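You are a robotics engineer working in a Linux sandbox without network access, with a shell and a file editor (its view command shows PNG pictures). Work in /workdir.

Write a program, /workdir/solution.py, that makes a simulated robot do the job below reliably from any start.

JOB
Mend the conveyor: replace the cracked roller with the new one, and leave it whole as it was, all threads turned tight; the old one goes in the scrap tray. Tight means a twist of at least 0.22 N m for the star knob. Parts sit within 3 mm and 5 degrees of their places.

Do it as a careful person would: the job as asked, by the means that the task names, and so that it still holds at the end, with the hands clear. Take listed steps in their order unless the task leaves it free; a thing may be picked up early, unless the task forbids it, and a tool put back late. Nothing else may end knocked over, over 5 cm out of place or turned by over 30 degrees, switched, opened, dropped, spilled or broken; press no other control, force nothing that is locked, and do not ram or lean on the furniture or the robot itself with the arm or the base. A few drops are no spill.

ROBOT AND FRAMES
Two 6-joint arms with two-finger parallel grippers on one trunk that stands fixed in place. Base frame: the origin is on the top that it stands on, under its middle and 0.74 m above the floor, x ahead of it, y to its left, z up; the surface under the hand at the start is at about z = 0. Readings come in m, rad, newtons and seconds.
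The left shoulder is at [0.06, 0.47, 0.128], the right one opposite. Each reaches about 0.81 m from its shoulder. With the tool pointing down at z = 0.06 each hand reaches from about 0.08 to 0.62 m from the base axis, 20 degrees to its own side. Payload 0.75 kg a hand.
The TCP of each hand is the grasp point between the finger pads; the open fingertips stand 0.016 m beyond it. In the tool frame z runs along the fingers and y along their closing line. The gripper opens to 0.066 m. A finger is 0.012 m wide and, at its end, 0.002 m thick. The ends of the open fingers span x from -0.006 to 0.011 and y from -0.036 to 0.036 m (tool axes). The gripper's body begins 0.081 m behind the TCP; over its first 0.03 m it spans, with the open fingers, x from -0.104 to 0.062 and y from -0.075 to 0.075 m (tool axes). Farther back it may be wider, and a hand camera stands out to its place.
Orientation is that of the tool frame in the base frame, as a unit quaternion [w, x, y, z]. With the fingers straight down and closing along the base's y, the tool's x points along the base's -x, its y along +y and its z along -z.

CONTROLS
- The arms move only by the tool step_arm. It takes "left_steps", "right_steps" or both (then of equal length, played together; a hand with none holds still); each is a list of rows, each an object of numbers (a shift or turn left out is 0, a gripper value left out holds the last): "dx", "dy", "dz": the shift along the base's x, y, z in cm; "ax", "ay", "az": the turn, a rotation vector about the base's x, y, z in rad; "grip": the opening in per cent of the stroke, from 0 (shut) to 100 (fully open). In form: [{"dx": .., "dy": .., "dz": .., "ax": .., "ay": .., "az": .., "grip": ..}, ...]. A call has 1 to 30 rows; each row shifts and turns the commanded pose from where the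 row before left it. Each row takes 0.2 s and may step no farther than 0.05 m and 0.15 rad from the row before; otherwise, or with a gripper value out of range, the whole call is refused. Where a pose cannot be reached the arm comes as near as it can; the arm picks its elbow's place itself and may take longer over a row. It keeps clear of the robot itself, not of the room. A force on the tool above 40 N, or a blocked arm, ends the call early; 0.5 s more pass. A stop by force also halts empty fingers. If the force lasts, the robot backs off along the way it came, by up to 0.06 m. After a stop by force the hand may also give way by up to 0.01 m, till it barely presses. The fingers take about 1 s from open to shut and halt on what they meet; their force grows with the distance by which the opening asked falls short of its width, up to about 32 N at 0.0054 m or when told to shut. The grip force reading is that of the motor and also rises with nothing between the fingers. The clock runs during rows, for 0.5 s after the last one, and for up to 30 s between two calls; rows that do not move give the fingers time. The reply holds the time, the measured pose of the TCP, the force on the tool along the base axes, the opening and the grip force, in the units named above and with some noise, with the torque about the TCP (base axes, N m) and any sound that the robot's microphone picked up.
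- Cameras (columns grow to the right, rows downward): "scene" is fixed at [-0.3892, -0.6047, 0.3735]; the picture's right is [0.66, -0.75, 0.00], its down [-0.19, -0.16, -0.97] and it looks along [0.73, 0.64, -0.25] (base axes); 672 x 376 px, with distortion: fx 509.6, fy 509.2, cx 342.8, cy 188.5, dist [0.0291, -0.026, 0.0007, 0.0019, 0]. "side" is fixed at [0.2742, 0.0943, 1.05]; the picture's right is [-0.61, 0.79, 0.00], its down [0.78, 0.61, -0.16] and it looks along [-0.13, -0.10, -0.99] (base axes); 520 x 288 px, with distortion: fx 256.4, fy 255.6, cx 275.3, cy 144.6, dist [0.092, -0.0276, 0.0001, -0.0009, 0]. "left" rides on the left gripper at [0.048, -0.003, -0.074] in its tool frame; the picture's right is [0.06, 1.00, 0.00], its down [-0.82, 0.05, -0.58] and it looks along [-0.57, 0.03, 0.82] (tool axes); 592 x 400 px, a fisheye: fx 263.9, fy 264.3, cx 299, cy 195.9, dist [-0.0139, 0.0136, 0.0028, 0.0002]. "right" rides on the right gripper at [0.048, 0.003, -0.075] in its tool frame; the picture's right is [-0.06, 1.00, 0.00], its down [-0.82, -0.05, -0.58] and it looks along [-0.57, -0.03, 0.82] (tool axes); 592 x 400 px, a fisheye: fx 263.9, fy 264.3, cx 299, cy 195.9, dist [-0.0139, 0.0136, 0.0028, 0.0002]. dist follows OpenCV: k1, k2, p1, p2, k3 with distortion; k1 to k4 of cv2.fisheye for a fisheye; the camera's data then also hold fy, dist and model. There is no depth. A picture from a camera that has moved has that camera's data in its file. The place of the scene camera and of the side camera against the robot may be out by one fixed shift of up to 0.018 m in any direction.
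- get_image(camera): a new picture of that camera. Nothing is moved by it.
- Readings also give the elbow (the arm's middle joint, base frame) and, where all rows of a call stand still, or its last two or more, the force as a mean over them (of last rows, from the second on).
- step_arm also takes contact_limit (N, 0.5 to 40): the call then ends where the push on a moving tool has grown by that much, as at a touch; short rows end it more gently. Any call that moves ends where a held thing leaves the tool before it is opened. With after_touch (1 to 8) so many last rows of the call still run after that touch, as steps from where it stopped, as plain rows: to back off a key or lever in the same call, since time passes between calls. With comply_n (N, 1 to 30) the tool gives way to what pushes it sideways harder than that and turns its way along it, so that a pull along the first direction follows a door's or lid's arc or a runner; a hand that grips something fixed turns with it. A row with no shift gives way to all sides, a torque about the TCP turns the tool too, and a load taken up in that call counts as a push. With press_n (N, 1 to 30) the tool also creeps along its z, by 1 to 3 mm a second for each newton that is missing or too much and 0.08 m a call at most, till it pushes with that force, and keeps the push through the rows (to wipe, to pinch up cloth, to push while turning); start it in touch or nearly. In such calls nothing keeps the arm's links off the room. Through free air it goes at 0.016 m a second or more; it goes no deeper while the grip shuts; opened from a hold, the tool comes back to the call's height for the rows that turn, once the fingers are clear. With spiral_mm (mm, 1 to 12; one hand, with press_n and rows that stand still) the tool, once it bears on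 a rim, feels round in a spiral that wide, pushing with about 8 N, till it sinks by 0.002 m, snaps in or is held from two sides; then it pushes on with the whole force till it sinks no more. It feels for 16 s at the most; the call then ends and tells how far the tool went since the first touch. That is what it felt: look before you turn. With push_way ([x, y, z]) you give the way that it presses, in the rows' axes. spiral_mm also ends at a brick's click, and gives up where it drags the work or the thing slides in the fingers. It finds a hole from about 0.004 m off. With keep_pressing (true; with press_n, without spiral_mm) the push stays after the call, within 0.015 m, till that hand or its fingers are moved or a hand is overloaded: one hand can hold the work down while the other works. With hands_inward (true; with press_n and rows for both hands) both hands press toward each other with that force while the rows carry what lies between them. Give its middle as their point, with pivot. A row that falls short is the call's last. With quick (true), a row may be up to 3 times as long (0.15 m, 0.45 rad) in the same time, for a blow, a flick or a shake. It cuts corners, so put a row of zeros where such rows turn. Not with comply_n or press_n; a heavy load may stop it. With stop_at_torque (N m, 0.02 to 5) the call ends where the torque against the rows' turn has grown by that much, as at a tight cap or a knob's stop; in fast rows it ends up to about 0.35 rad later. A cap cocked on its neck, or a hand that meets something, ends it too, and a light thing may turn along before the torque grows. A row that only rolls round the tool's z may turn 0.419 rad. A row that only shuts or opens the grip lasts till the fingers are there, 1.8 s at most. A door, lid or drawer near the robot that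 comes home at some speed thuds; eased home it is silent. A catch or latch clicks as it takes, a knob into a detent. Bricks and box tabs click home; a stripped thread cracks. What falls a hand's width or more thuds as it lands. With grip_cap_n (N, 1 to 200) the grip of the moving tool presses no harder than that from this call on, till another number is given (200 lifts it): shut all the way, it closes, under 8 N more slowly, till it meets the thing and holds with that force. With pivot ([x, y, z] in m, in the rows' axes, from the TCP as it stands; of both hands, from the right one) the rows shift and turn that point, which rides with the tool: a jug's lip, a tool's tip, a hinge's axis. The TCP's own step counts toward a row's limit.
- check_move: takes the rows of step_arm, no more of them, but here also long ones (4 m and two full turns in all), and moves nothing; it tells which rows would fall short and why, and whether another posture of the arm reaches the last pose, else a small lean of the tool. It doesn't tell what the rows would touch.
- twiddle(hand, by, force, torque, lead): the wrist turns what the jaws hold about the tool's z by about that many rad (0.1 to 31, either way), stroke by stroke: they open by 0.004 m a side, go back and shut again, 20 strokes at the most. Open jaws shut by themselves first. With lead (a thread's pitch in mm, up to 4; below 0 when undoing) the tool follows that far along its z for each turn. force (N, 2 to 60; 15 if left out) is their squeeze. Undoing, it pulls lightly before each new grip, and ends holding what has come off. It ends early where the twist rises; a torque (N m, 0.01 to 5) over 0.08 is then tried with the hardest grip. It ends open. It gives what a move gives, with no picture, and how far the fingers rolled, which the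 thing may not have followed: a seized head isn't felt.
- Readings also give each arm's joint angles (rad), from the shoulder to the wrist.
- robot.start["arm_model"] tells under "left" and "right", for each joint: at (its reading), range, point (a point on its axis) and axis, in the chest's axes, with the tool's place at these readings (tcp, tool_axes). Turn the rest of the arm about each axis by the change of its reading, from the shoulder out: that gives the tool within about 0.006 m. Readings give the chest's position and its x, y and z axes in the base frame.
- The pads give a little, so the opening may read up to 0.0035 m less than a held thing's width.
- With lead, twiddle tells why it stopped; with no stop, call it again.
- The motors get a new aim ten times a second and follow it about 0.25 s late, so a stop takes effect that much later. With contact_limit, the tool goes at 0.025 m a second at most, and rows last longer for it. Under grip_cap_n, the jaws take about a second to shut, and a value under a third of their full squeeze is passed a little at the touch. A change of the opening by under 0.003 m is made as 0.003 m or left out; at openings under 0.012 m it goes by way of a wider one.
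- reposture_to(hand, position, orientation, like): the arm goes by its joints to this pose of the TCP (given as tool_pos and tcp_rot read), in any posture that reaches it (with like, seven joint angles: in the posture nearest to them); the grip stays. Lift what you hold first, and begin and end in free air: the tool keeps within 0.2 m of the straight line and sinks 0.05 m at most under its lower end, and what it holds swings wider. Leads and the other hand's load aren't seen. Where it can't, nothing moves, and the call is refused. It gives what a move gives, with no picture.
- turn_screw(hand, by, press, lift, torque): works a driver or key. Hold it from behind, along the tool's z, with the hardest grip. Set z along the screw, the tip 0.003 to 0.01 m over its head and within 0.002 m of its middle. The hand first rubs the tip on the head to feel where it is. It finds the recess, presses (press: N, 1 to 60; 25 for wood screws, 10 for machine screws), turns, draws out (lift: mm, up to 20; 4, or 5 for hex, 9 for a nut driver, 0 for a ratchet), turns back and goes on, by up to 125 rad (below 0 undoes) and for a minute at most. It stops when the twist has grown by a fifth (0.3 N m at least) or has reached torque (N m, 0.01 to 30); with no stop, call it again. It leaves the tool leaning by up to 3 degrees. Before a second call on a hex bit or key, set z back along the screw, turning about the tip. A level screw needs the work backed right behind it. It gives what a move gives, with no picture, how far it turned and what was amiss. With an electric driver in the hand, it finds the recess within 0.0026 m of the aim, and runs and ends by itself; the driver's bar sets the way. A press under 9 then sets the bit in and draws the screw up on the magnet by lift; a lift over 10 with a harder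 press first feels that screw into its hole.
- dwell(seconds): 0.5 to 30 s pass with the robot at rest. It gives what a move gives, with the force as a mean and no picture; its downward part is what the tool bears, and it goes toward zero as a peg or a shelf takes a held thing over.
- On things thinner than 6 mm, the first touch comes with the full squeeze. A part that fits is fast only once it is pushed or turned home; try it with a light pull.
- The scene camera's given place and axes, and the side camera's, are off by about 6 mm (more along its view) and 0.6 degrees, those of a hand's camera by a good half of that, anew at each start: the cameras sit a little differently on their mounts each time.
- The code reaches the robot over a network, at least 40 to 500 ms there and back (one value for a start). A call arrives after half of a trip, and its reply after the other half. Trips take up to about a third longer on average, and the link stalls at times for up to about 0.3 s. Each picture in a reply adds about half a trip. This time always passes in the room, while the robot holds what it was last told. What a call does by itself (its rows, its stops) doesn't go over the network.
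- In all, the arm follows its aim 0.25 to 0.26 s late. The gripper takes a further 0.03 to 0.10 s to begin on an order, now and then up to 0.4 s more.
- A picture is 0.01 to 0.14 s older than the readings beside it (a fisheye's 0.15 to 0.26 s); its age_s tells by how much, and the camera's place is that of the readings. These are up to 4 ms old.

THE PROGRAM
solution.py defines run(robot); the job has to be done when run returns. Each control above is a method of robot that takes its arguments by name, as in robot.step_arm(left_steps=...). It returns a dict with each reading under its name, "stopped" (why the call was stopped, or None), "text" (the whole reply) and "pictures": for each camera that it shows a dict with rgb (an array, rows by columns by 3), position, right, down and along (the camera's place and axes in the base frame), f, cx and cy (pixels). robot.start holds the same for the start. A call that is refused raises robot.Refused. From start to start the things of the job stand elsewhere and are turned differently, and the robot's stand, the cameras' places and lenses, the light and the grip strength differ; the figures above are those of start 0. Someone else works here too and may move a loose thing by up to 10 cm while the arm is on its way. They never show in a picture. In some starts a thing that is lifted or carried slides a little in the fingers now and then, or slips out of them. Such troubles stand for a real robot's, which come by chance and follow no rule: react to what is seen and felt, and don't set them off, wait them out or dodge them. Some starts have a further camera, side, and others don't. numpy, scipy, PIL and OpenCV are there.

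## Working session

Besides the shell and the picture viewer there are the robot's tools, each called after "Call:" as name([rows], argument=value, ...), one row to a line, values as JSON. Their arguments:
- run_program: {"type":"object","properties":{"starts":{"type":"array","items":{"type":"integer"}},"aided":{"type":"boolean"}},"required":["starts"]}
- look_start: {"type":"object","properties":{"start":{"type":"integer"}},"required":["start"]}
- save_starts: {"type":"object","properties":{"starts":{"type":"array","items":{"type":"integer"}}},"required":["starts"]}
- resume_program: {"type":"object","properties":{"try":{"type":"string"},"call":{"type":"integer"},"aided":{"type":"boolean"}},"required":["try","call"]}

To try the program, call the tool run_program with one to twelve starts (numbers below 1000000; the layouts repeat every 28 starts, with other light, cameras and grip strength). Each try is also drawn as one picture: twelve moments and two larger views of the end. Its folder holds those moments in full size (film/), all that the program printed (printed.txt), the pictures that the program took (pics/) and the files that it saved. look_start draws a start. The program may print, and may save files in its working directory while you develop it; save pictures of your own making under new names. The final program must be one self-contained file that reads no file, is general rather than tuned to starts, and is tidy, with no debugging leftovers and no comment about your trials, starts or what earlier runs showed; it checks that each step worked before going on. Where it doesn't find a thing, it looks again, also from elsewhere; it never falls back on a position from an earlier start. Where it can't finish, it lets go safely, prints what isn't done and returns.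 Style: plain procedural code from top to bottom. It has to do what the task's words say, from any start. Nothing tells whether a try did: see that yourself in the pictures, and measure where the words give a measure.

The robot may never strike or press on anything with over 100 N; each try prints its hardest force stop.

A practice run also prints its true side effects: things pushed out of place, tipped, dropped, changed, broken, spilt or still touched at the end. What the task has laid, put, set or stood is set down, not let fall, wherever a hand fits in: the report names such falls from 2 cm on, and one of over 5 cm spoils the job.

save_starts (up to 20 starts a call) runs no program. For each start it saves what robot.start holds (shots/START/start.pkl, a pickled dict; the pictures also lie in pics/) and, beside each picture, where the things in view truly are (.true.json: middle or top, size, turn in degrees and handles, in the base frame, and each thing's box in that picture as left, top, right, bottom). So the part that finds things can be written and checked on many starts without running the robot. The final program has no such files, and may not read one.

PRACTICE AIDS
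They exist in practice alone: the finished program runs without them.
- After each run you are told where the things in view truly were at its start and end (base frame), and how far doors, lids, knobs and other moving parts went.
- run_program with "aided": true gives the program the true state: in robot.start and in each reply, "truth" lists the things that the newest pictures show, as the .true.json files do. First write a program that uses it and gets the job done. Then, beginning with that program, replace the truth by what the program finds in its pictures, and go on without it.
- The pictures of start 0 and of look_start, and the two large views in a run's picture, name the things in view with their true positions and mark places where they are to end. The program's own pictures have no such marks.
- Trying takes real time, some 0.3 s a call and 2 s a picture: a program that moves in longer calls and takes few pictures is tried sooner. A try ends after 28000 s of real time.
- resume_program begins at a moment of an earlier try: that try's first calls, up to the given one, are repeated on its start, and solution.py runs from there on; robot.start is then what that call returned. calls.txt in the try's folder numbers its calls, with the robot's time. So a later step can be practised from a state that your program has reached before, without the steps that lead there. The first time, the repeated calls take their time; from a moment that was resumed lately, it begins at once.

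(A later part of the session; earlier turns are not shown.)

```bash
cd /workdir && cat src/p3.py && sed -n 1,330p src/p4.py
```

```text
# ---------------------------------------------------------------- the arms

HANDS = {'left': 1, 'right': -1}
JOINTS = [0, 1, 3, 4, 5, 6]
# First guesses, refined by every move: how far each joint hangs below its aim, and how far friction holds it back.
SAG = np.array([0, -14., -7., 0, 0, 0]) / 1000
PLAY = np.array([2.5, 14., 7., 3., 4., 2.]) / 1000
OPEN, WRIST_BACK, STRETCH, ROLL_RANGE = .066, .2, .598, 3.

job = SimpleNamespace()


class Trouble(Exception):
    """A step could not be done."""


def forward(arm, q):
    """The tool's pose, as it is read, and the Jacobian at these joint angles."""
    model, T, axes, points = arm.model, frame(arm.chest), [], []
    for j, angle in zip(JOINTS, q):
        axis, point = unit(np.array(model['axis'][j])), np.array(model['point'][j])
        axes.append(T[:3, :3] @ axis)
        points.append(put(T, point))
        T = T @ turned(axis * (angle - model['at'][j]), point)
    T = T @ arm.tool
    return T, np.hstack([np.cross(axes, T[:3, 3] - np.array(points)), axes]).T


def take_readings(reply):
    for arm in job.arms.values():
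        q = np.array(reply[arm.name + '_joint angles'])[JOINTS]
        T, J = forward(arm, q)
        miss = np.array(reply[arm.name + '_tool_pos']) - T[:3, 3]
        arm.q = q + np.linalg.lstsq(np.vstack([5 * J[:3], np.eye(6)]), np.r_[5 * miss, np.zeros(6)], rcond=None)[0]
        arm.read = forward(arm, arm.q)[0]
        arm.gap = reply[arm.name + '_finger_gap']
        arm.force = np.array(reply[arm.name + '_contact_force'])
        arm.twist = -np.array(reply[arm.name + '_ft_torque']) @ arm.read[:3, 2]
    job.reply = reply  # DEV


def corrected(arm, read):
    """A reading of the tool's pose, less the error that the camera last showed."""
    return frame(read[:3, 3] + arm.shift, turn(arm.tilt) @ read[:3, :3])


def pose(arm):
    return corrected(arm, arm.read)


def as_read(arm, T):
    return frame(T[:3, 3] - arm.shift, turn(-arm.tilt) @ T[:3, :3])


def roll(arm):
    """The wrist's roll, clockwise from above, from the middle of its range."""
    return arm.q[5] * arm.roll_sense


def stretch(arm, T):
    return length(put(as_read(arm, T), [0, 0, -WRIST_BACK]) - arm.shoulder)


def within_reach(arm, T):
    """The pose, leant towards the shoulder as far as is needed to reach it."""
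    for _ in range(90):
        if stretch(arm, T) < STRETCH:
            break
        T = turned(.008 * unit(np.cross(T[:3, 2], T[:3, 3] - arm.shoulder)), T[:3, 3]) @ T
    return T


def joints_for(arm, T):
    want, q = as_read(arm, within_reach(arm, T)), arm.q
    d = apart(arm.read, want)
    n = 1 + int(max(length(d[:3]) / .03, length(d[3:]) / .2))
    for share in np.minimum(np.arange(1, n + 4) / n, 1):
        F, J = forward(arm, q)
        q = q + np.linalg.solve(J.T @ J + 1e-6 * np.eye(6), J.T @ apart(F, between(arm.read, want, share)))
    q[5] = np.clip((q[5] + np.pi) % (2 * np.pi) - np.pi, -ROLL_RANGE, ROLL_RANGE)
    return q


def sync(arm):
    """Makes the commanded pose a known one where the arm rests; at the start and at a stop the robot sets its own."""
    arm.aim = np.clip(arm.q + arm.sag, *arm.limits)
    T = forward(arm, arm.aim)[0]
    try:
        take_readings(job.robot.reposture_to(
            hand=arm.name, position=T[:3, 3].tolist(), like=np.insert(arm.q, 2, 0).tolist(),
            orientation=np.roll(Rotation.from_matrix(T[:3, :3]).as_quat(), 1).tolist()))
    except job.robot.Refused:
        note('SYNC REFUSED')  # DEV
        pass


def play(arm, rows, **options):
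    """Plays the rows; gives the reason if they were stopped."""
    for first in range(0, len(rows), 30):
        reply = job.robot.step_arm(**{arm.name + '_steps': rows[first:first + 30]}, **options)
        take_readings(reply)
        if reply['stopped'] or 'press_n' in options:
            note('STOP', (reply['stopped'] or '')[:110], arm.force, round(arm.twist, 2))  # DEV
            sync(arm)
            return reply['stopped']
    return None


def row(d):
    return dict(zip(('dx', 'dy', 'dz', 'ax', 'ay', 'az'), map(float, np.r_[100 * d[:3], d[3:]])))


def grip_row(gap):
    return {'grip': float(np.clip(gap / OPEN * 100, 0, 100))}


def roll_rows(arm, to, step=.41):
    """Rows that roll the wrist to this angle."""
    angle = np.clip(to, -ROLL_RANGE, ROLL_RANGE) - arm.aim[5] * arm.roll_sense
    n = 1 + int(abs(angle) / step)
    arm.aim = arm.aim + np.eye(6)[5] * angle * arm.roll_sense
    return [row(np.r_[0, 0, 0, forward(arm, arm.aim)[0][:3, 2] * angle / n])] * n


def rows_to(arm, aim, step=.035):
    """Rows that take the commanded pose along a straight line to that of these joint angles."""
    aim = np.clip(aim, *arm.limits)
    A, B = forward(arm, arm.aim)[0], forward(arm, aim)[0]
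    swing = max(abs(aim - arm.aim).max(), length(apart(A, B)[3:]))
    n = 1 + int(max(length(B[:3, 3] - A[:3, 3]) / step, swing / min(.13, 6 * step)))
    while True:
        way = [frame(A[:3, 3] + s * (B[:3, 3] - A[:3, 3]), forward(arm, arm.aim + s * (aim - arm.aim))[0][:3, :3])
               for s in np.linspace(0, 1, n + 1)]
        steps = [apart(a, b) for a, b in zip(way, way[1:])]
        if max(length(d[3:]) for d in steps) < .145:
            break
        n += 1
    arm.aim = aim
    return [row(d) for d in steps]


def relax_rows(arm, lift=0.):
    """Rows that put the aim where the arm is, so that it neither presses nor creeps."""
    return rows_to(arm, arm.q + arm.sag + np.linalg.lstsq(forward(arm, arm.q)[1], np.eye(6)[2] * lift, rcond=.01)[0])


def move(arm, T, step=.035, free=.05, **options):
    """Goes to a pose, leading each joint by its friction.

    A miss smaller than free is taken to be due to the arm and not to a touch, and refines the sag and the friction.
    """
    q, before = joints_for(arm, T), arm.q
    way = q - before
    if abs(way).max() > .2:
        way = q - joints_for(arm, between(pose(arm), T, .8))
        way[5] = q[5] - before[5]
    sense = np.sign(way) * (abs(way) > .0007 * np.array([1, 1, 1, 2, 2, 2]))
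    stopped = play(arm, rows_to(arm, q + arm.sag + sense * arm.play, step) + [row(np.zeros(6))], **options)
    if not stopped and length(pose(arm)[:3, 3] - T[:3, 3]) < free:
        miss, far = np.clip(q - arm.q, -.03, .03), abs(q - before) > .03
        arm.sag = np.clip(arm.sag + np.where(far, .5, .4) * miss * abs(sense), SAG - .03, SAG + .03)
        arm.play = np.clip(arm.play + np.where(far, 0, .25) * miss * sense, .4 * PLAY, 1.7 * PLAY)
    return stopped


def settle(arm, T, within, tries=5, free=.05):
    """Moves until the tool is that near the pose."""
    T = within_reach(arm, T)
    for _ in range(tries):
        d = apart(pose(arm), T)
        if length(d[:3]) < within and length(d[3:]) < 8 * within:
            break
        if move(arm, T, .015, free):
            raise Trouble(f'the {arm.name} hand has met something')
    note('  settle', mm(apart(pose(arm), T)[:3]), deg(apart(pose(arm), T)[3:]), _)  # DEV


def jaws(arm, gap):
    if abs(gap - arm.gap) > .001:
        play(arm, [grip_row(gap)])


def picture(arm):
    pic = prepare(job.robot.get_image(camera=arm.name)['pictures'][arm.name], arm.mount, arm.gap)
    pic['frame'], pic['read'] = pose(arm) @ arm.mount, arm.read
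    keep(arm, pic)  # DEV
    return pic


def set_up(robot):
    job.robot, job.arms, start = robot, {}, robot.start
    for name, side in HANDS.items():
        model, chest = start['arm_model'][name], np.array(start['chest position'])
        sense = np.sign(np.dot(model['axis'][6], model['tool_axes'][2]))
        z, wrist = sense * unit(np.array(model['axis'][6])), np.array(model['point'][6])
        y = unit(np.cross(z, model['tool_axes'][0]))
        job.arms[name] = SimpleNamespace(
            name=name, side=side, model=model, chest=chest, shoulder=chest + model['point'][1], roll_sense=sense,
            tool=frame(wrist + z * (z @ (model['tcp'] - wrist)), np.column_stack([np.cross(y, z), y, z])),
            limits=(np.array(model['range'])[JOINTS] + [.01, -.01]).T, shift=np.zeros(3), tilt=np.zeros(3),
            sag=SAG, play=PLAY)
    take_readings(start)
    for arm in job.arms.values():
        pic = start['pictures'][arm.name]
        arm.mount = find_mount(pic, inv(arm.read) @ camera_frame(pic), arm.gap)
        note('mount', arm.name, mm(arm.mount[:3, 3]))  # DEV

# ---------------------------------------------------------------- what is known of the things

TILTS = [(frame(R=turn([a, 0, 0]) @ turn([0, 0, flip])), .2 * abs(a))
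         for a in np.radians([0, 7, -7, 14, -14, 21, -21, 28, -28]) for flip in (0, np.pi)]
KNOB_GRIP = KNOB_HEIGHT + .004
HOME = .003
SAME = np.eye(4)
ENDWISE = (SAME, level([0, -.026, 0], np.pi))
FALLEN, UPTURNED = tipped(1.43), tipped(np.pi)

# Of each kind of thing:
#   solids, colour   its model
#   rest, face       the heights of its origin and of its face when it lies on the table
#   yaws             the headings to try when searching
#   starts           the poses near a guess from which a fit is begun, each with a doubt
#   depth, tilt      how far a guess may be off in height and in tilt
#   turns, holds     the turns that leave it the same and the ways to hold it, each with a cost
#   gaps, opening    the least and the greatest gap of the jaws that hold it, and their opening to take it
#   shifts           how far it may move in them, along and about its axes
#   rim, clear       the heights over its seat at which it bears on the rim and at which it is clear
KINDS = {
    'knob': dict(
        solids=KNOB, colour=DARK, rest=0., face=.036, yaws=[0.],
        starts=[(level([0, 0, 0], a), 0) for a in np.radians([0, 36, 18, 54])], depth=.008, tilt=.03,
        turns=[(level([0, 0, 0], a), 0) for a in np.arange(5) * 2 * np.pi / 5],
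        holds=[(down([0, 0, KNOB_GRIP], -1.03), 0)], gaps=(.0245, .0365), opening=.046,
        shifts=[.002, .002, .002, .025, .025, .3], rim=.006, clear=.019),
    # Taken by its head with the hand leaning well over that, it can be stood up; else by its hub or by its ends.
    'fallen knob': dict(
        solids=moved(FALLEN, KNOB), face=.015, yaws=np.radians(range(0, 360, 20)),
        starts=[(SAME, 0), (level([0, 0, 0], np.pi), 0)], turns=[(SAME, 0)], gaps=(.016, .048), opening=.056,
        shifts=[.003, .002, .003, .05, .15, .1],
        holds=[(frame([x, 0, z], turn([0, b, 0])) @ down([0, 0, .008], a), .03 * (b < .4))
               for x, z, leans in ((.01, .0165, (.65, .5, .2, -.2, -.5)), (-.015, .0135, (.2, -.2, -.5)))
               for b in leans for a in (0, np.pi)]
        + [(frame([-.0047, 0, .013], turn([b, 0, 0])) @ down([0, 0, .008], a), .03)
           for b in (0, .35, -.35) for a in (-np.pi / 2, np.pi / 2)]),
    'upturned knob': dict(
        solids=moved(UPTURNED, KNOB), face=.02, gaps=(.016, .025), opening=.036,
        holds=[(frame([0, 0, .032], turn([0, .55, 0])) @ down([0, 0, .008], a), 0) for a in (0, np.pi)]),
    # Its hub hangs between two rollers.
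    'hanging knob': dict(
        tilt=.2, opening=.04,
        holds=[(frame([0, 0, .036], turn([0, 0, a]) @ turn([b, 0, 0])) @ down([0, 0, .012]), .02 * abs(b))
               for a in np.arange(4) * np.pi / 10 for b in (0, .25, -.25)]),
    'guide': dict(
        solids=GUIDE, colour=BLUE, rest=0., face=.008, yaws=np.radians(range(0, 180, 5)),
        starts=[(frame([x, 0, 0]) @ S, .12 * (x != 0)) for x in (0, -.02, .02, -.04, .04, -.06, .06) for S in ENDWISE],
        depth=.0003, tilt=.03, turns=[(SAME, 0)],
        holds=[(down([0, 0, .029], a) @ frame([-.012, 0, 0]), 0) for a in (0, np.pi)], gaps=(.0015, .0094),
        opening=.022, shifts=[.004, .0003, .003, .003, .04, .01], rim=.016, clear=.021),
    'fallen guide': dict(
        solids=moved(TOPPLED, GUIDE), holds=[(down([0, -.024, .034], a), 0) for a in (0, np.pi)]),
    # It is taken aslant, with one fingertip on the table beside an edge and the other on the far slope.
    'tented guide': dict(
        solids=moved(TENTED, GUIDE), face=.012, gaps=(.02, .0345), opening=.046, shifts=[.004, .003, .003, .15, .04, .01],
        holds=[(frame([x, -.013 + s * .027, 0], turn([-s * .5, 0, 0])) @ down([0, -s * .023, .016], a), .2 * abs(x))
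               for x in (0, -.03, .03) for s in (-1, 1) for a in (0, np.pi)]),
    # One end of it lies on something. It is taken across its whole width, as it may also have rolled.
    'leaning guide': dict(
        face=.03, depth=.01, tilt=.15, gaps=(.0015, .045), opening=.054,
        starts=[(frame([0, 0, .125 * abs(b)], turn([0, b, 0])) @ S, .1) for b in (-.3, .3, -.15, .15) for S in ENDWISE],
        holds=[(down([x, -.013, .014], a), .2 * abs(x)) for x in np.linspace(-.05, .05, 11) for a in (0, np.pi)]),
    'roller': dict(
        solids=ROLLER, colour=WARM, rest=ROLLER_RADIUS, face=.02, yaws=np.radians(range(0, 180, 10)),
        starts=[(SAME, 0)], depth=.008, tilt=.03, turns=TILTS,
        holds=[(down([x, 0, .008]), 4 * abs(x)) for x in (0, -.015, .015)], gaps=(.025, .037), opening=.041,
        shifts=[.005, .0015, .003, 1e-4, .06, .03], rim=.008, clear=.024),
    'tray': dict(
        solids=TRAY, colour=RED, rest=0., face=.02, yaws=np.radians(range(0, 180, 10)),
        starts=[(SAME, 0)], depth=.008, tilt=.03),
    'cradle': dict(
        solids=CRADLE, colour=BROWN, rest=0., face=.008, yaws=np.radians(range(0, 180, 15)),
        starts=[(SAME, 0)], tilt=.03),
}
# The kinds that a dropped part of each colour may be found as, with the height of what it then lies on.
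FORMS = {DARK: [(kind, floor) for kind in ('knob', 'fallen knob', 'upturned knob') for floor in (0, FLANGE_TOP)]
         + [('hanging knob', .023)],
         BLUE: [(kind, 0) for kind in ('guide', 'fallen guide', 'tented guide', 'leaning guide')]}
KNOB_LAYS = [(level([0, 0, 0], a) @ tipped(b) @ level([0, 0, 0], spin), .1 * b)
             for a in np.arange(8) * np.pi / 4 for b in (0, 1.43, 2.04) for spin in (0, np.pi)]
# What changes once it is in the fingers, so that it is laid down the right way up. A fallen guide is let go leaning
# beyond its balance. A leaning guide may be anywhere between the jaws.
RIGHTING = {
    'fallen knob': dict(turns=[(S @ inv(FALLEN), cost) for S, cost in KNOB_LAYS]),
    'upturned knob': dict(turns=[(S @ inv(UPTURNED), cost) for S, cost in KNOB_LAYS]),
    'hanging knob': dict(turns=KNOB_LAYS),
    'fallen guide': dict(opening=.013, turns=[(S @ turned([.82, 0, 0], np.array([0, -.026, 0])), 0) for S in ENDWISE]),
    'tented guide': dict(opening=.04, turns=[(S @ turned([s * 1.45, 0, 0], np.array([0, -.013 - s * .017, 0])), 0)
                                             for S in ENDWISE for s in (-1, 1)]),
    'leaning guide': dict(solids=[box([-.13, -.043, 0], [.13, .019, .03])]),
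}

ROBOT = [rod([0, 0, 0], [0, 0, .095], .042), rod([0, 0, .09], [-.15, 0, .56], .02),
         box([-.26, -.08, .52], [-.06, .08, .7])] \
    + [rod([.06, y, 0], [.06, y, .15], .105) for y in (-.47, .47)] \
    + [box([-.15, y - .06, 0], [0, y + .06, .06]) for y in (-.47, .47)]
TABLE = [box([-2, -2, -1], [2, 2, 0])]
# In the conveyor's frame: its bulk, the space behind it in which the leaflet leans, and the reach of the bench.
BED = [box([-.085, -.125, -.1], [.085, .125, WALL_TOP])]
LEAFLET = moved(frame([.13, 0, 0], turn([0, .46, 0])), [box([0, -.38, -.1], [.4, .3, .36])])
BENCH = np.array([.4, .6])
FLOOR = np.dstack([GRID, 0 * GRID[..., 0]])


def add_thing(name, kind, seat=None, **changes):
    """state is 'seated' (in the conveyor), 'held', 'loose' or 'lost'; pose is where it was last seen."""
    thing = SimpleNamespace(**{'sought': KINDS[kind]['colour'], **KINDS[kind], **changes}, name=name, kind=kind,
                            seat=seat, pose=seat, place=None, missed=[], state='lost' if seat is None else 'seated')
    job.things.append(thing)
    return thing


def held_thing():
    return next((t for t in job.things if t.state == 'held'), None)


def solids_of(state, but=None):
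    return [s for t in job.things if t.state == state and t is not but for s in moved(t.pose, t.solids)]


def obstacles(but=None):
    return ROBOT + moved(job.conveyor, FRAME) + solids_of('seated', but) + solids_of('loose', but)


def hand_points(gap):
    """Points on the outside of the hand, in the tool frame."""
    depths = np.linspace(-.017, .072, 13)
    marks = [-.017, .005, .028, .05, .072]
    fingers = [[np.interp(d, marks, xs), side * (gap / 2 + np.interp(d, marks, [.002, .012, .021, .025, .025])), -d]
               for d in depths for side in (-1, 1)
               for xs in ([-.004, -.01, -.018, -.028, -.02], [.01, .016, .024, .032, .025])]
    blocks = [([-.022, 0, .025], np.linspace(-.078, .078, 9), [-.072, -.1]),
              ([.044, .066], [-.018, 0, .018], [-.065, -.09]), ([-.035, .035], [-.035, .035], [-.15, -.2]),
              ([-.106, -.08, -.055], [-.028, 0, .028], [-.1, -.125, -.15])]
    return np.vstack([fingers] + [np.stack(np.meshgrid(*b), -1).reshape(-1, 3) for b in blocks])


def surface_points(thing):
    return outline(moved(frame([0, 0, -1]), thing.solids), .015)[0] + [0, 0, 1]


def footprint(thing):
    """Points on a thing and on the ends of the fingers that take it."""
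    fingers = put(thing.holds[0][0], hand_points(thing.opening))
    return np.vstack([surface_points(thing), fingers[fingers[:, 2] < .042]])


# ---------------------------------------------------------------- planning the hands' ways

def backed(T, distance):
    return T @ frame([0, 0, -distance])


def strain(arm, T):
    """The cost of a pose near the end of the arm's reach or of its roll, with the elbow far back, or leaning far."""
    out = (put(T, [0, 0, -WRIST_BACK]) - arm.shoulder)[:2]
    twist = (heading(as_read(arm, T)) - np.arctan2(out[1], out[0])) % (2 * np.pi) - np.pi
    return 12 * max(0, stretch(arm, raised(T, .03)) - .58) + max(0, abs(twist) - 2.7) + .3 * max(0, .27 - length(out)) \
        + 2 * max(0, T[2, 2] + .58)


def room_for(poses, P, solids):
    """How clear of the solids these points of the tool are at each pose."""
    poses = np.array(poses)
    return clearance(np.einsum('nij,pj->npi', poses[:, :3, :3], P) + poses[:, None, :3, 3], solids).min(1)


def costs_of(arm, options, gap, thing):
    """The whole cost of each (tool pose, cost): less where it is clear of things, easy to reach and little turned."""
    poses, P = [T for T, _ in options], hand_points(gap)
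    room = np.min([room_for([backed(T, d) for T in poses], P, obstacles(thing)) for d in (0, .045)]
                  + [4 * room_for(poses, P, TABLE)], 0)
    job.room = room  # DEV
    return np.interp(room, [-.1, 0, .005, .02], [4, .05, .01, 0]) \
        - 3 * np.minimum(room_for(poses, P, moved(job.conveyor, LEAFLET)), 0) \
        + [cost + strain(arm, T) + .004 * length(apart(pose(arm), T)[3:]) for T, cost in options]


def choose(arm, options, gap, thing):
    costs = costs_of(arm, options, gap, thing); i = costs.argmin()  # DEV
    note('choose', i, 'of', len(options), 'cost', round(costs[i], 3), 'room', mm(job.room[i]), 'stretch', mm(stretch(arm, options[i][0])), 'lean', deg(options[i][0][:2, 2]))  # DEV
    return costs_of(arm, options, gap, thing).argmin()


def plan_way(arm, T):
    """A way up, across and down to a pose, as low and straight as keeps the hand and its load clear of everything."""
    thing, here, shares = held_thing(), pose(arm), np.linspace(0, 1, 12)
    P = np.vstack([hand_points(arm.gap)] + ([put(thing.in_hand, surface_points(thing))] if thing else []))
    things, leaflet = TABLE, []
    if job.conveyor is not None:
        things, leaflet = TABLE + obstacles()[len(ROBOT):], moved(job.conveyor, LEAFLET)
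    (ax, ay), (bx, by) = here[:2, 3], T[:2, 3]
    corners = [(max(ax, bx, .2), ay), (max(ax, bx, .2), by), (ax, by), (bx, ay), (.14, .22 * arm.side),
               (0, .22 * arm.side), (.27, .36 * arm.side)]
    best = np.inf, None
    for via in [[]] + [[frame([x, y, 0], F[:3, :3])] for x, y in corners for F in (here, T)]:
        marks = [here] + via + [T]
        detour = length(np.diff([F[:2, 3] for F in marks], axis=0)).sum() - length(T[:2, 3] - here[:2, 3])
        extra = .005 * detour + sum(.001 + .1 * strain(arm, raised(F, .12)) for F in via)
        if extra > best[0]:
            continue
        joints = [arm.q] + [joints_for(arm, raised(F, max(0, .12 - F[2, 3]))) for F in marks[1:]]
        turns = [corrected(arm, forward(arm, a + s * (b - a))[0])[:3, :3]
                 for a, b in zip(joints, joints[1:]) for s in shares]
        for height in np.arange(.09, .25, .015):
            cost = extra + .01 * (height - .09)
            if cost > best[0]:
                break
            way = [raised(F, max(0, height - F[2, 3])) for F in marks]
            line = [A[:3, 3] + s * (B[:3, 3] - A[:3, 3]) for A, B in zip(way, way[1:]) for s in shares]
            poses = [frame(p, R) for p, R in zip(line, turns)]
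            climbs = [between(A, B, s) for A, B in ((here, way[0]), (T, way[-1])) for s in (.3, .6)]
            cost += max(0, .016 - room_for(poses, P, things).min()) \
                + max(0, .016 - room_for(poses + climbs, P, ROBOT).min()) \
                + .25 * max(0, -room_for(poses, P, leaflet).min())
            best = min(best, (cost, way), key=lambda plan: plan[0])
    note('travel', arm.name, 'cost', mm(best[0]), [mm(F[:3, 3]) for F in best[1]])  # DEV
    return best[1] + [T]


def travel(arm, T):
    """Goes to a pose by a clear way; tells whether it got there."""
    sync(arm)
    for F in plan_way(arm, T):
        d = apart(pose(arm), within_reach(arm, F))
        if length(d[:3]) > .005 or length(d[3:]) > .03:
            stopped = move(arm, F, .025 if held_thing() else .035)
            check_hold(arm)
            if stopped:
                raise Trouble(f'the {arm.name} hand was stopped on its way')
    if length(pose(arm)[:3, 3] - T[:3, 3]) > .025: note('SHORT', mm(pose(arm)[:3, 3] - T[:3, 3]))  # DEV
    return length(pose(arm)[:3, 3] - T[:3, 3]) < .025


def park(arm):
    travel(arm, down([.34, .38 * arm.side, .27]))


def use(arm):
    """Only one hand is over the work at a time."""
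    if job.active is not arm:
        park(job.active)
        job.active = arm


def nearer_arm(*poses):
    return min(job.arms.values(), key=lambda arm: max(length(T[:2, 3] - arm.shoulder[:2]) for T in poses))


# ---------------------------------------------------------------- looking

NARROW, WIDE = (12, 6, 3, 2), (30, 15, 7, 3, 2)
SEEN, PLAIN = .55, .92
VIEWPOINTS = ((.17, .2), (.24, .08), (.12, .27))


def in_the_way(pic, but=None):
    """Everything known that may hide something in this picture."""
    load = held_thing()
    return obstacles(but) + (moved(pic['frame'] @ inv(job.active.mount) @ load.in_hand, load.solids) if load else [])


def fit_in_room(pic, T, solids, others, spread, **options):
    """fit, with poses in the base frame."""
    C = inv(pic['frame'])
    T, count, share = fit(pic, C @ T, solids, moved(C, others), np.array(spread), **options)
    return pic['frame'] @ T, count, share


def take_error(arm, pic, seen_at):
    """Corrects the arm's readings so that the conveyor in this picture is where it belongs."""
    pic['frame'] = job.conveyor @ inv(seen_at) @ pic['frame']
    true = pic['frame'] @ inv(arm.mount)
    arm.shift, arm.tilt = true[:3, 3] - pic['read'][:3, 3], turn_of(true[:3, :3] @ pic['read'][:3, :3].T)
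    pic['frame'] = corrected(arm, pic['read']) @ arm.mount


def see_conveyor(arm, pic, but, least):
    """The pose at which the conveyor, but for one part, appears; None if fewer outline points than least are met."""
    solids = FRAME + moved(inv(job.conveyor), solids_of('seated', but))
    others = [s for t in job.things if t.state == 'held' for s in moved(pose(arm) @ t.in_hand, t.solids)]
    others += solids_of('loose') + (moved(but.pose, but.solids) if but and but.state == 'seated' else [])
    if any(t.colour == BLUE and t.state == 'lost' for t in job.things):
        # A stray guide may cover the rollers' ends, so all that is near anything blue is left out.
        blue = cv2.dilate(np.uint8(colours(pic, pic['image'])[..., BLUE] > .5), np.ones((25, 25)))
        pic = dict(pic, sight=pic['sight'] * (1 - blue))
    for spread, reaches in (([.004] * 3 + [.015] * 3, NARROW), ([.01] * 3 + [.04] * 3, WIDE)):
        T, count, share = fit_in_room(pic, job.conveyor, solids, others, spread, reaches=reaches,
                                      pivot=inv(arm.mount)[:3, 3], shades=[BLUE, WARM])
        job.seen = count, round(share, 2)  # DEV
        if count >= least and share > .6:
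            return T
        if least == 30: note('locate FAILED', count, round(share, 2))  # DEV
    return None


def locate_hand(arm, pic, but=None, least=30):
    """Corrects the arm's readings by the conveyor. Tells whether enough of it was seen."""
    T = see_conveyor(arm, pic, but, least)
    if T is not None:
        take_error(arm, pic, T)
        note('locate', arm.name, *job.seen, mm(arm.shift), deg(arm.tilt), 'at', mm(put(inv(job.conveyor), pose(arm)[:3, 3])), 'roll', round(roll(arm), 1))  # DEV
    return T is not None


def aligned(arm, pic):
    """The picture, placed by the conveyor if that is in view."""
    T = see_conveyor(arm, pic, None, 100)
    return pic if T is None else dict(pic, frame=job.conveyor @ inv(T) @ pic['frame'])


def located_picture(arm, but=None):
    """A picture in which the conveyor shows where the hand is; taken from higher up if need be."""
    for height in (0, .025, .025):
        if height:
            lift(arm, height)
        pic = picture(arm)
        if locate_hand(arm, pic, but):
            return pic
    raise Trouble('the conveyor is not seen where it should be')


def measure(pic, thing, T, shift, depth):
    """Fits a thing that lies near this pose. Gives its pose and how well it is seen, from 0 to 1."""
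    middle = np.mean([F[:3, 3] for _, F, _, _ in thing.solids[:2]], 0)
    spread = [shift, shift, depth, thing.tilt, thing.tilt, .3 if thing.colour == DARK else .1]
    best = T, 0
    for reaches in (NARROW, WIDE):
```

```bash
cd /workdir && sed -n 330,760p src/p4.py
```

```text
    for reaches in (NARROW, WIDE):
        for S, doubt in thing.starts:
            found, count, share = fit_in_room(pic, T @ S, thing.solids, in_the_way(pic, thing), spread,
                                              pivot=put(inv(pic['frame']) @ T @ S, middle), reaches=reaches)
            # From above a guide looks much the same either way round, so the way it last lay is preferred.
            doubt += .15 * (thing.colour == BLUE and found[:3, 0] @ thing.pose[:3, 0] < 0)
            best = max(best, (found, share * ramp(count, 8, 24) - doubt), key=lambda pair: pair[1])
            if best[1] > .85:
                return best
    return best


def levelled(thing, T):
    """The level pose that leaves the thing's face where it is at this pose."""
    face = np.array([0, 0, thing.face - thing.rest])
    return level(put(T, face) - face, heading(T))


def resting(thing, T, floor):
    """The pose of a thing that rests at this height and is seen at this pose."""
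    if thing.kind == 'leaning guide':
        pitched = frame(R=turn([0, -np.arcsin(T[2, 0]), 0]))
        return level(put(T, GUIDE_MIDDLE), heading(T)) @ pitched @ frame(-GUIDE_MIDDLE)
    T = levelled(thing, T)
    return T if floor else raised(T, thing.rest - T[2, 3])


def guesses_for(pics, thing, floor):
    """The scores, pictures and poses of the best matches for a thing on the table or, with a floor, on the conveyor.

    Matches near its last place count for more.
    """
    local = abs(put(inv(job.conveyor), FLOOR)[..., :2])
    possible = (local < [.1, .14]).all(-1) if floor else \
        (local < BENCH + .02).all(-1) & (clearance(FLOOR + [0, 0, .01], moved(job.conveyor, FRAME)) > .005)
    distance = 0 * possible if thing.pose is None else length(GRID - thing.pose[:2, 3])
    cost, guesses = np.where(possible & (distance < .4), np.minimum(distance, .25), 9), []
    # The gaps between the rollers are as dark as a knob.
    cost += .35 * (local < [UPRIGHT_X, .125]).all(-1) * (thing.colour == DARK)
    for pic in pics:
        hidden_by = [s for s in in_the_way(pic) if not floor or s[3] == thing.colour]
        view = table_view(pic, floor + thing.face, hidden_by)[0]
        scores, yaws = match(view, thing.solids, {thing.colour: thing.sought}, thing.yaws)
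        for _ in range(4):
            cell = np.unravel_index((scores - cost).argmax(), scores.shape)
            if scores[cell] > .2:
                T = level(np.r_[GRID[cell], floor + thing.rest], yaws[cell])
                guesses.append((scores[cell] - cost[cell], pic, T))
            scores[length(GRID - GRID[cell]) < .04] = 0
    return sorted(guesses, key=lambda guess: -guess[0])


def sighting(thing, floor, score, pic, guess):
    """The merit and the pose of a thing that is guessed to rest at this height. The merit is 1 + score / 2 at most."""
    T, quality = measure(pic, thing, guess, .008, .012)
    P = put(T, surface_points(thing))
    afloat, sunk = abs(P[:, 2].min() - floor), -clearance(P, moved(job.conveyor, BED)).min()
    merit = quality + score / 2 - 6 * min(afloat, .04) - .3 * ramp(sunk, .005, .012) * (thing.colour == BLUE)
    note('spot', thing.name, thing.kind, floor, round(score, 2), round(quality, 2), 'merit', round(merit, 2), mm(T[:3, 3]), deg(heading(T)))  # DEV
    # The parts are also printed on the leaflet, so in its place only a very good match counts.
    printed = merit < 1.05 and clearance(T[:3, 3], moved(job.conveyor, LEAFLET)) < -.025
    return merit * (quality > SEEN and not printed), resting(thing, T, floor)


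def blue_rays(pic, T):
    """The rays that pass near a guide at this pose and meet no other guide.

    Gives their origin, their ways, how far they go until they meet something known, and how blue they look.
    """
    uv = np.mgrid[:pic['rgb'].shape[1]:3, :pic['rgb'].shape[0]:3].reshape(2, -1).T
    ways, eye = rays(pic, uv) @ pic['frame'][:3, :3].T, frame(-pic['frame'][:3, 3])
    near = in_sight(pic, uv) & (cast(moved(eye @ T, [box([-.22, -.05, -.04], [.22, .05, .04])]), ways)[1] != NONE)
    depth, met = cast(moved(eye, in_the_way(pic)), ways)
    keep = near & (met != BLUE)
    return eye, ways[keep], depth[keep], ramp(colours(pic, sample(pic['image'], uv))[keep, BLUE], .3, .7)


def fit_silhouette(pics, guess):
    """The merit and the pose of a guide's middle at which it best covers the blue and both its halves are borne."""
    views, solids = [blue_rays(pic, guess) for pic in pics], moved(frame(-GUIDE_MIDDLE), GUIDE[:2])
    blue = np.concatenate([view[3] for view in views])
    ground = [s for s in TABLE + obstacles() if clearance(put(guess, GUIDE_EDGES), [s]).min() < .07]

    def merit(T):
        covered = np.concatenate([cast(moved(eye @ T, solids), ways)[0] < far + .004 for eye, ways, far, _ in views])
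        gaps = clearance(put(T, GUIDE_EDGES), ground).reshape(2, -1).min(1)
        return blue[covered].sum() / (np.maximum(blue, covered).sum() + 50) - 2 * abs(gaps).sum()

    def climb(best, T, step):
        axes = turn([0, 0, heading(T)])
        for d in np.kron(np.diag([2, .5, 1.5, 25, 10, 5]), [[step], [-step]]):
            for _ in range(4):
                F = frame(T[:3, 3] + axes @ d[:3], turn(axes @ d[3:]) @ T[:3, :3])
                tried = merit(F)
                if tried <= best:
                    break
                best, T = tried, F
        return best, T

    starts = [guess @ frame(R=turn([0, pitch, 0]) @ turn([0, 0, end]) @ turn([spin, 0, 0]))
              for pitch in (0, .3, -.3) for end in (0, np.pi) for spin in (0, -np.pi / 2, TENT_ROLL)]
    fits = [(merit(T), T) for T in starts]
    for step, kept in ((.016, 18), (.008, 12), (.004, 8), (.002, 4), (.001, 2)):
        fits = sorted([climb(*found, step) for found in fits[:kept]], key=lambda found: -found[0])
    return fits[0]


def as_kind(thing, kind):
    """A copy of a knob or guide in one of its forms."""
    usual = KINDS[FORMS[thing.colour][0][0]]
    return SimpleNamespace(**{**vars(thing), **usual, **KINDS[kind], 'kind': kind})


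def lies_raised(pics, guide):
    """Tells whether these pictures from several sides show a lost guide lying on something."""
    fits = [fit_silhouette(pics, T @ frame(GUIDE_MIDDLE))
            for floor in (0, FLANGE_TOP) for _, _, T in guesses_for(pics, as_kind(guide, 'guide'), floor)[:2]]
    merit, T = max(fits, key=lambda found: found[0], default=(0, None))
    if fits: note('silhouette', len(pics), round(merit, 2), mm(put(inv(job.conveyor), T[:3, 3])), 'tilt', deg(np.arccos(T[2, 2])), 'pitch', deg(np.arcsin(T[2, 0])))  # DEV
    if merit < .6 or T[2, 3] < .021:
        return False
    vars(guide).update(vars(as_kind(guide, 'leaning guide')), state='loose')
    guide.pose = resting(guide, T @ frame(-GUIDE_MIDDLE), 0)
    return True


def spot(pics, thing, least=PLAIN):
    """Searches these pictures for a thing in each of its forms. Tells whether a match of this merit was found."""
    thing.state = 'lost'
    forms = [(as_kind(thing, kind), floor) for kind, floor in FORMS.get(thing.colour, [])] or [(thing, 0)]
    guesses = [(form, floor, *guess) for form, floor in forms for guess in guesses_for(pics, form, floor)[:8]]
    best = least, None, None
    for form, floor, score, pic, guess in sorted(guesses, key=lambda each: -each[2]):
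        if 1 + score / 2 > best[0]:
            best = max(best, (*sighting(form, floor, score, pic, guess), form), key=lambda found: found[0])
    if best[1] is not None:
        vars(thing).update(vars(best[2]), state='loose', pose=best[1])
    return best[1] is not None


def fell_into_seat(pic, thing):
    """Tells whether a part that was lost over its seat is seen there."""
    if thing.seat is None or length(thing.pose[:2, 3] - thing.seat[:2, 3]) > .03:
        return False
    T, quality = measure(pic, thing, raised(thing.seat, .004), .004, .008)
    note('in seat?', thing.name, round(quality, 2), mm(apart(thing.seat, T)[:3]), deg(apart(thing.seat, T)[3:]))  # DEV
    if quality > (.8 if thing.colour == BLUE else SEEN):
        thing.state, thing.pose = 'seated', T
    return thing.state == 'seated'


def look_round(arm, x, y):
    """Three pictures from high above that cover the table on the arm's side and in the middle."""
    use(arm)
    if not held_thing():
        jaws(arm, OPEN)
    pics = []
    for pitch in (.3, -.15, -.6):
        T = frame(R=turn([0, -pitch, 0])) @ down([0, 0, 0])
        T = frame(np.array([x, y * arm.side, .38]) - put(T, arm.mount[:3, 3])) @ T
        if pics:
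            move(arm, T)
        else:
            travel(arm, T)
        pics.append(picture(arm) if job.conveyor is None else aligned(arm, picture(arm)))
    return pics


def search(arm, thing):
    """Looks for a thing all round where it was, then over the whole table; at first only a plain match will do."""
    for (x, y), least, first in zip(VIEWPOINTS, (PLAIN, .75, 0), (0, .7, -.7)):
        pics, located = [], []
        for yaw in (first, first + 2.1, first - 2.1) if thing.pose is not None else ():
            use(arm)
            if not held_thing():
                jaws(arm, OPEN)
            views = [(down(np.r_[thing.pose[:2, 3] + [dx, dy], .17], yaw), length([dx, dy]))
                     for dx in (-.05, 0, .05) for dy in (-.05, 0, .05)]
            travel(arm, views[choose(arm, views, arm.gap, None)][0])
            pics.append(picture(arm))
            if locate_hand(arm, pics[-1], least=70):
                located.append(pics[-1])
                if fell_into_seat(pics[-1], thing):
                    return
            if thing.colour != BLUE and spot(pics[-1:], thing, least):
                return
        # One picture alone does not tell how high a guide lies.
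        if thing.colour == BLUE and (lies_raised(located, thing) or spot(pics, thing, least)):
            return
        for each in [arm] + [other for other in job.arms.values() if other is not arm and not held_thing()]:
            if spot(look_round(each, x, y), thing, least):
                return
    raise Trouble(f'the {thing.name} is not found')


def look_at(arm, thing):
    """Measures a loose thing anew and tells whether it lies where it was thought to; if not, finds it again."""
    pic, before = picture(arm), thing.pose
    located = locate_hand(arm, pic, least=100)
    T, quality = measure(pic, thing, before, .006, thing.depth)
    note('look', thing.name, round(quality, 2), mm(apart(before, T)[:3]), deg(apart(before, T)[3:]), located)  # DEV
    if quality < SEEN:
        if not spot([pic], thing):
            search(arm, thing)
        return False
    if thing.kind == 'guide':
        T = pic['frame'] @ slid_to_hole(pic, inv(pic['frame']) @ T)
        note('  hole', pic['hole'])  # DEV
    T = thing.pose = levelled(thing, T)
    if not located:
        # Without the conveyor in sight, the thing's known height tells that of the hand.
        arm.shift = arm.shift + [0, 0, before[2, 3] - T[2, 3]]
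        thing.pose[2, 3] = before[2, 3]
    return length(T[:2, 3] - before[:2, 3]) < .015


def view_conveyor(arm):
    """Looks round until the conveyor is seen. Gives the pictures, the best of them and the conveyor's pose in it."""
    for x, y in VIEWPOINTS:
        pics, guesses, best = look_round(arm, x, y), [], (250, None, None)
        for pic in pics:
            scores, yaws = match(table_view(pic, .055)[0], WHOLE, {BLUE: BLUE, WARM: WARM},
                                 np.radians(range(-90, 90, 6)))
            cell = np.unravel_index(scores.argmax(), scores.shape)
            guesses.append((scores[cell], pic, level(np.r_[GRID[cell], 0], yaws[cell])))
        for score, pic, guess in sorted(guesses, key=lambda guess: -guess[0])[:2]:
            # The rollers repeat, so the fit starts at several places along the conveyor.
            for along in np.arange(-.08, .09, .02):
                T, count, share = fit_in_room(pic, guess @ frame([0, along, 0]), WHOLE, [], [.015] * 3 + [.06] * 3,
                                              shades=[BLUE, WARM], reaches=(18, 9, 5, 3, 2))
                if score > .2 and share > .6 and count > best[0]:
                    note('conveyor', arm.name, round(score, 2), count, round(share, 2), mm(T[:3, 3]), deg(turn_of(T[:3, :3])))  # DEV
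                    best = count, pic, T
        if best[1] is not None:
            return pics, best[1], best[2]
    raise Trouble('the conveyor is not found')


def cracked_slot(pics):
    """The number of the slot whose roller is brown rather than yellow, or None if that is not plain."""
    hues = []
    for y in SLOTS:
        P = put(job.conveyor, [[x, y + side, .059] for x in np.linspace(-.03, .03, 15) for side in (-.005, 0, .005)])
        rgb = []
        for pic in pics:
            uv = project(pic, put(inv(pic['frame']), P))
            rgb.append(sample(pic['image'], uv)[in_sight(pic, uv)])
        r, g, b = np.vstack(rgb).T
        warm = r > 1.2 * b + 5
        hues.append(np.median((r - g)[warm] / (r - b)[warm]) if warm.sum() > 15 else np.nan)
    if np.isnan(hues).any() or np.diff(np.sort(hues))[-1] < .06:
        return None
    return np.argmax(hues)


def coloured_cells(pic, hidden_by=()):
    """The cells of the table in which something coloured is seen, and all that are seen."""
    view, seen = table_view(pic, .008, hidden_by)
    return cv2.blur(view[..., [BLUE, WARM, RED]].max(-1), (3, 3)) > .15, seen


def survey():
    """Finds the conveyor, its parts and the bare parts of the table. Gives the cracked roller and the pictures."""
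    views = [view_conveyor(arm) for arm in job.arms.values()]
    # The hands' places are read better than their tilts, so the conveyor is placed by where it sees them.
    read = np.array([pic['read'][:3, 3] for _, pic, _ in views])
    local = np.array([put(inv(T), pic['read'][:3, 3]) for _, pic, T in views])
    yaw = np.arctan2(*(read[0] - read[1])[1::-1]) - np.arctan2(*(local[0] - local[1])[1::-1])
    job.conveyor = level((read - put(level([0, 0, 0], yaw), local)).mean(0) * [1, 1, 0], yaw)
    for end, side in (('near', -1), ('far', 1)):
        add_thing(f'{end} knob', 'knob', job.conveyor @ knob_seat(side), rise=0.)
        add_thing(f'{end} guide', 'guide', job.conveyor @ guide_seat(side))
    rollers, pics = [add_thing('roller', 'roller', job.conveyor @ roller_seat(y)) for y in SLOTS], []
    for arm, (more, best, T) in zip(job.arms.values(), views):
        take_error(arm, best, T)
        note('error', arm.name, mm(arm.shift), deg(arm.tilt), mm(job.conveyor[:3, 3]), deg(heading(job.conveyor)))  # DEV
        pics += [aligned(arm, dict(pic, frame=corrected(arm, pic['read']) @ arm.mount)) for pic in more]
    job.bare = np.any([seen & ~coloured for coloured, seen in map(coloured_cells, pics)], 0)
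    for x, y in VIEWPOINTS[1:]:
        if cracked_slot(pics) is None:
            pics += look_round(job.active, x, y)
    if cracked_slot(pics) is None:
        raise Trouble('no roller is seen to be cracked')
    return rollers[cracked_slot(pics)], pics


# ---------------------------------------------------------------- taking and laying

def holds(arm, thing):
    return thing.gaps[0] < arm.gap < thing.gaps[1]


def check_hold(arm):
    thing = held_thing()
    if thing and not holds(arm, thing):
        thing.state, thing.pose = 'lost', pose(arm) @ thing.in_hand
        raise Trouble(f'the {thing.name} has left the fingers')


def measure_held(arm, pic, thing):
    """Sees how the thing lies in the fingers."""
    T, best = inv(arm.mount) @ thing.in_hand, (None, 0, 0)
    middle, others = put(inv(arm.mount), [.003, 0, .01]), moved(inv(pic['frame']), obstacles(thing))
    if thing.kind == 'guide':
        T = slid_to_hole(pic, T)
    for reaches in ((8, 4, 2, 2), (24, 12, 6, 3, 2)):
        spread = np.array(thing.shifts) * (reaches[0] / 8) ** .5
        best = max(best, fit(pic, T, thing.solids, others, spread, middle, reaches), key=lambda f: f[1] * f[2])
        if best[2] > .8:
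            break
    note('held', thing.name, best[1], round(best[2], 2), mm(apart(thing.in_hand, arm.mount @ (T if best[0] is None else best[0]))[:3]), deg(apart(thing.in_hand, arm.mount @ (T if best[0] is None else best[0]))[3:]), pic.get('hole', ''), 'is', mm((arm.mount @ (T if best[0] is None else best[0]))[:3, 3]))  # DEV
    if best[1] >= 15 and best[2] > .35:
        T = arm.mount @ best[0]
        # A knob's turn about its own axis does not matter.
        thing.in_hand = T @ level([0, 0, 0], heading(inv(T) @ thing.in_hand) * (thing.kind == 'knob'))


def plan_hold(arm, thing):
    """Chooses how to hold the thing where it lies; gives the tool's pose."""
    ways = [(S, H, a + b + .1 * sum(length(apart(thing.pose @ S @ H, T)) < .15 for T in thing.missed))
            for S, a in thing.turns for H, b in thing.holds]
    goal = thing.place if thing.state == 'seated' else thing.seat
    if thing.kind == 'guide' and goal is not None:
        # A guide fits one way round only, so the hold has to suit where it goes as well.
        ways = [(S, H, cost + strain(arm, goal @ H)) for S, H, cost in ways]
    S, H, _ = ways[choose(arm, [(thing.pose @ S @ H, cost) for S, H, cost in ways], thing.opening, thing)]
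    thing.in_hand = inv(H)
    return thing.pose @ S @ H


def draw_clear(arm, guide):
    """Slides a guide to where the fingers get round it, with their shut tips pressed on its flat leg."""
    def merit(shift):
        way = [frame(s * shift) @ guide.pose for s in (.3, .6, 1)]
        room = room_for([way[-1] @ H for H, _ in guide.holds], hand_points(guide.opening), obstacles(guide)).max()
        return min(room, .015) + 4 * min(room_for(way, surface_points(guide), obstacles(guide)).min(), .002) \
            - .05 * length(shift)

    shift = max([d * turn([0, 0, a])[0] for d in (.03, .05, .08, .11) for a in np.arange(24) * np.pi / 12], key=merit)
    jaws(arm, 0)
    flat = guide.pose @ ENDWISE[guide.kind == 'fallen guide']
    touches = [flat @ frame([x, -.017, .004], turn([lean, 0, 0])) @ down([0, 0, .017], a)
               for x in (-.05, -.015, .015, .05) for lean in (0, .2, .35) for a in np.arange(4) * np.pi / 2]
    costs = 20 * np.maximum(.003 - room_for([frame(shift) @ T for T in touches], hand_points(0), obstacles(guide)), 0) \
        + [.1 * length(T[:2, 3] - guide.pose[:2, 3]) + .02 * length(T[:2, 2]) for T in touches]
    T = touches[choose(arm, list(zip(touches, costs)), 0, guide)]
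    travel(arm, raised(T, .07))
    settle(arm, raised(T, .01), .002)
    lower(arm, T, .004)
    rows = rows_to(arm, arm.aim + joints_for(arm, frame(shift + .01 * unit(shift)) @ pose(arm)) - arm.q, .005)
    play(arm, [row(np.zeros(6))] * 3 + rows, press_n=6, push_way=[0, 0, -1])
    note('drawn', mm(shift), mm(pose(arm)[:3, 3] - T[:3, 3]), arm.force)  # DEV
    guide.pose = frame(apart(T, pose(arm))[:3] * [1, 1, 0]) @ guide.pose
    lift(arm, .06)


def reach_over(arm, thing):
    """Brings the hand, opened for the thing, just over it and sees exactly where it is now."""
    for _ in range(6):
        use(arm)
        if thing.state == 'lost':
            search(arm, thing)
        elif thing.state == 'seated':
            jaws(arm, thing.opening)
            travel(arm, backed(plan_hold(arm, thing), .045))
            located_picture(arm)
            return
        elif thing.kind == 'leaning guide':
            jaws(arm, thing.opening)
            travel(arm, backed(plan_hold(arm, thing), .07))
            locate_hand(arm, picture(arm), least=100)
            return
        else:
            jaws(arm, OPEN)
            travel(arm, backed(plan_hold(arm, thing), .085))
            if not look_at(arm, thing):
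                continue
            T = plan_hold(arm, thing)
            if thing.kind in ('guide', 'fallen guide') \
                    and room_for([T], hand_points(thing.opening), obstacles(thing))[0] < -.002:
                draw_clear(arm, thing)
                continue
            jaws(arm, thing.opening)
            travel(arm, backed(T, .045))
            if look_at(arm, thing):
                return
    raise Trouble(f'the {thing.name} is not seen clearly')


def close_round(arm, thing, T):
    """Brings the open fingers down round the thing, to this pose, and grips it."""
    if thing.kind in ('leaning guide', 'tented guide'):
        # The fingertips go down until they bear on what it lies on, and once more when they are nearly round it.
        settle(arm, raised(T, .032), .0015, 3)
        for gap in (arm.gap, .037):
            jaws(arm, gap)
            lower(arm, T, .006)
    else:
        if length(apart(pose(arm), T)[:3]) > .015:
            settle(arm, backed(T, .027), .0015, 3)
            move(arm, T, .008, free=.003, contact_limit=25)
        settle(arm, T, .0013, 3, free=.006)
        settle(arm, T, .004, 2, free=.006)
        if length(apart(pose(arm), T)[:3]) > .005:
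            raise Trouble(f'the fingers do not get round the {thing.name}')
    # The jaws centre the thing and square it; what is left of the miss stays in the hold.
    x, _, z, _, pitch, _ = apart(np.eye(4), inv(pose(arm)) @ T)
    jaws(arm, max(0, thing.gaps[0] - .004))
    if not holds(arm, thing):
        raise Trouble(f'the {thing.name} is not in the fingers')
    return frame([x, 0, z], turn([0, pitch, 0]))


def lift(arm, height):
    move(arm, raised(pose(arm), height), .008, free=.003)
    check_hold(arm)


def grasp(arm, thing):
    """Takes a thing from its seat or from wherever it lies. A hold that fails is shunned the next time."""
    reach_over(arm, thing)
    T = plan_hold(arm, thing)
    thing.missed.append(T)
    if thing.state == 'loose':
        thing.state = 'lost'
    thing.in_hand = close_round(arm, thing, T) @ thing.in_hand
    note('grasped', thing.name, mm(arm.gap), job.reply[arm.name + '_grasp_force'])  # DEV
    thing.state, thing.missed = 'held', []
    lift(arm, thing.clear)
    if thing.kind in RIGHTING:
        vars(thing).update(RIGHTING[thing.kind], place=None)
```

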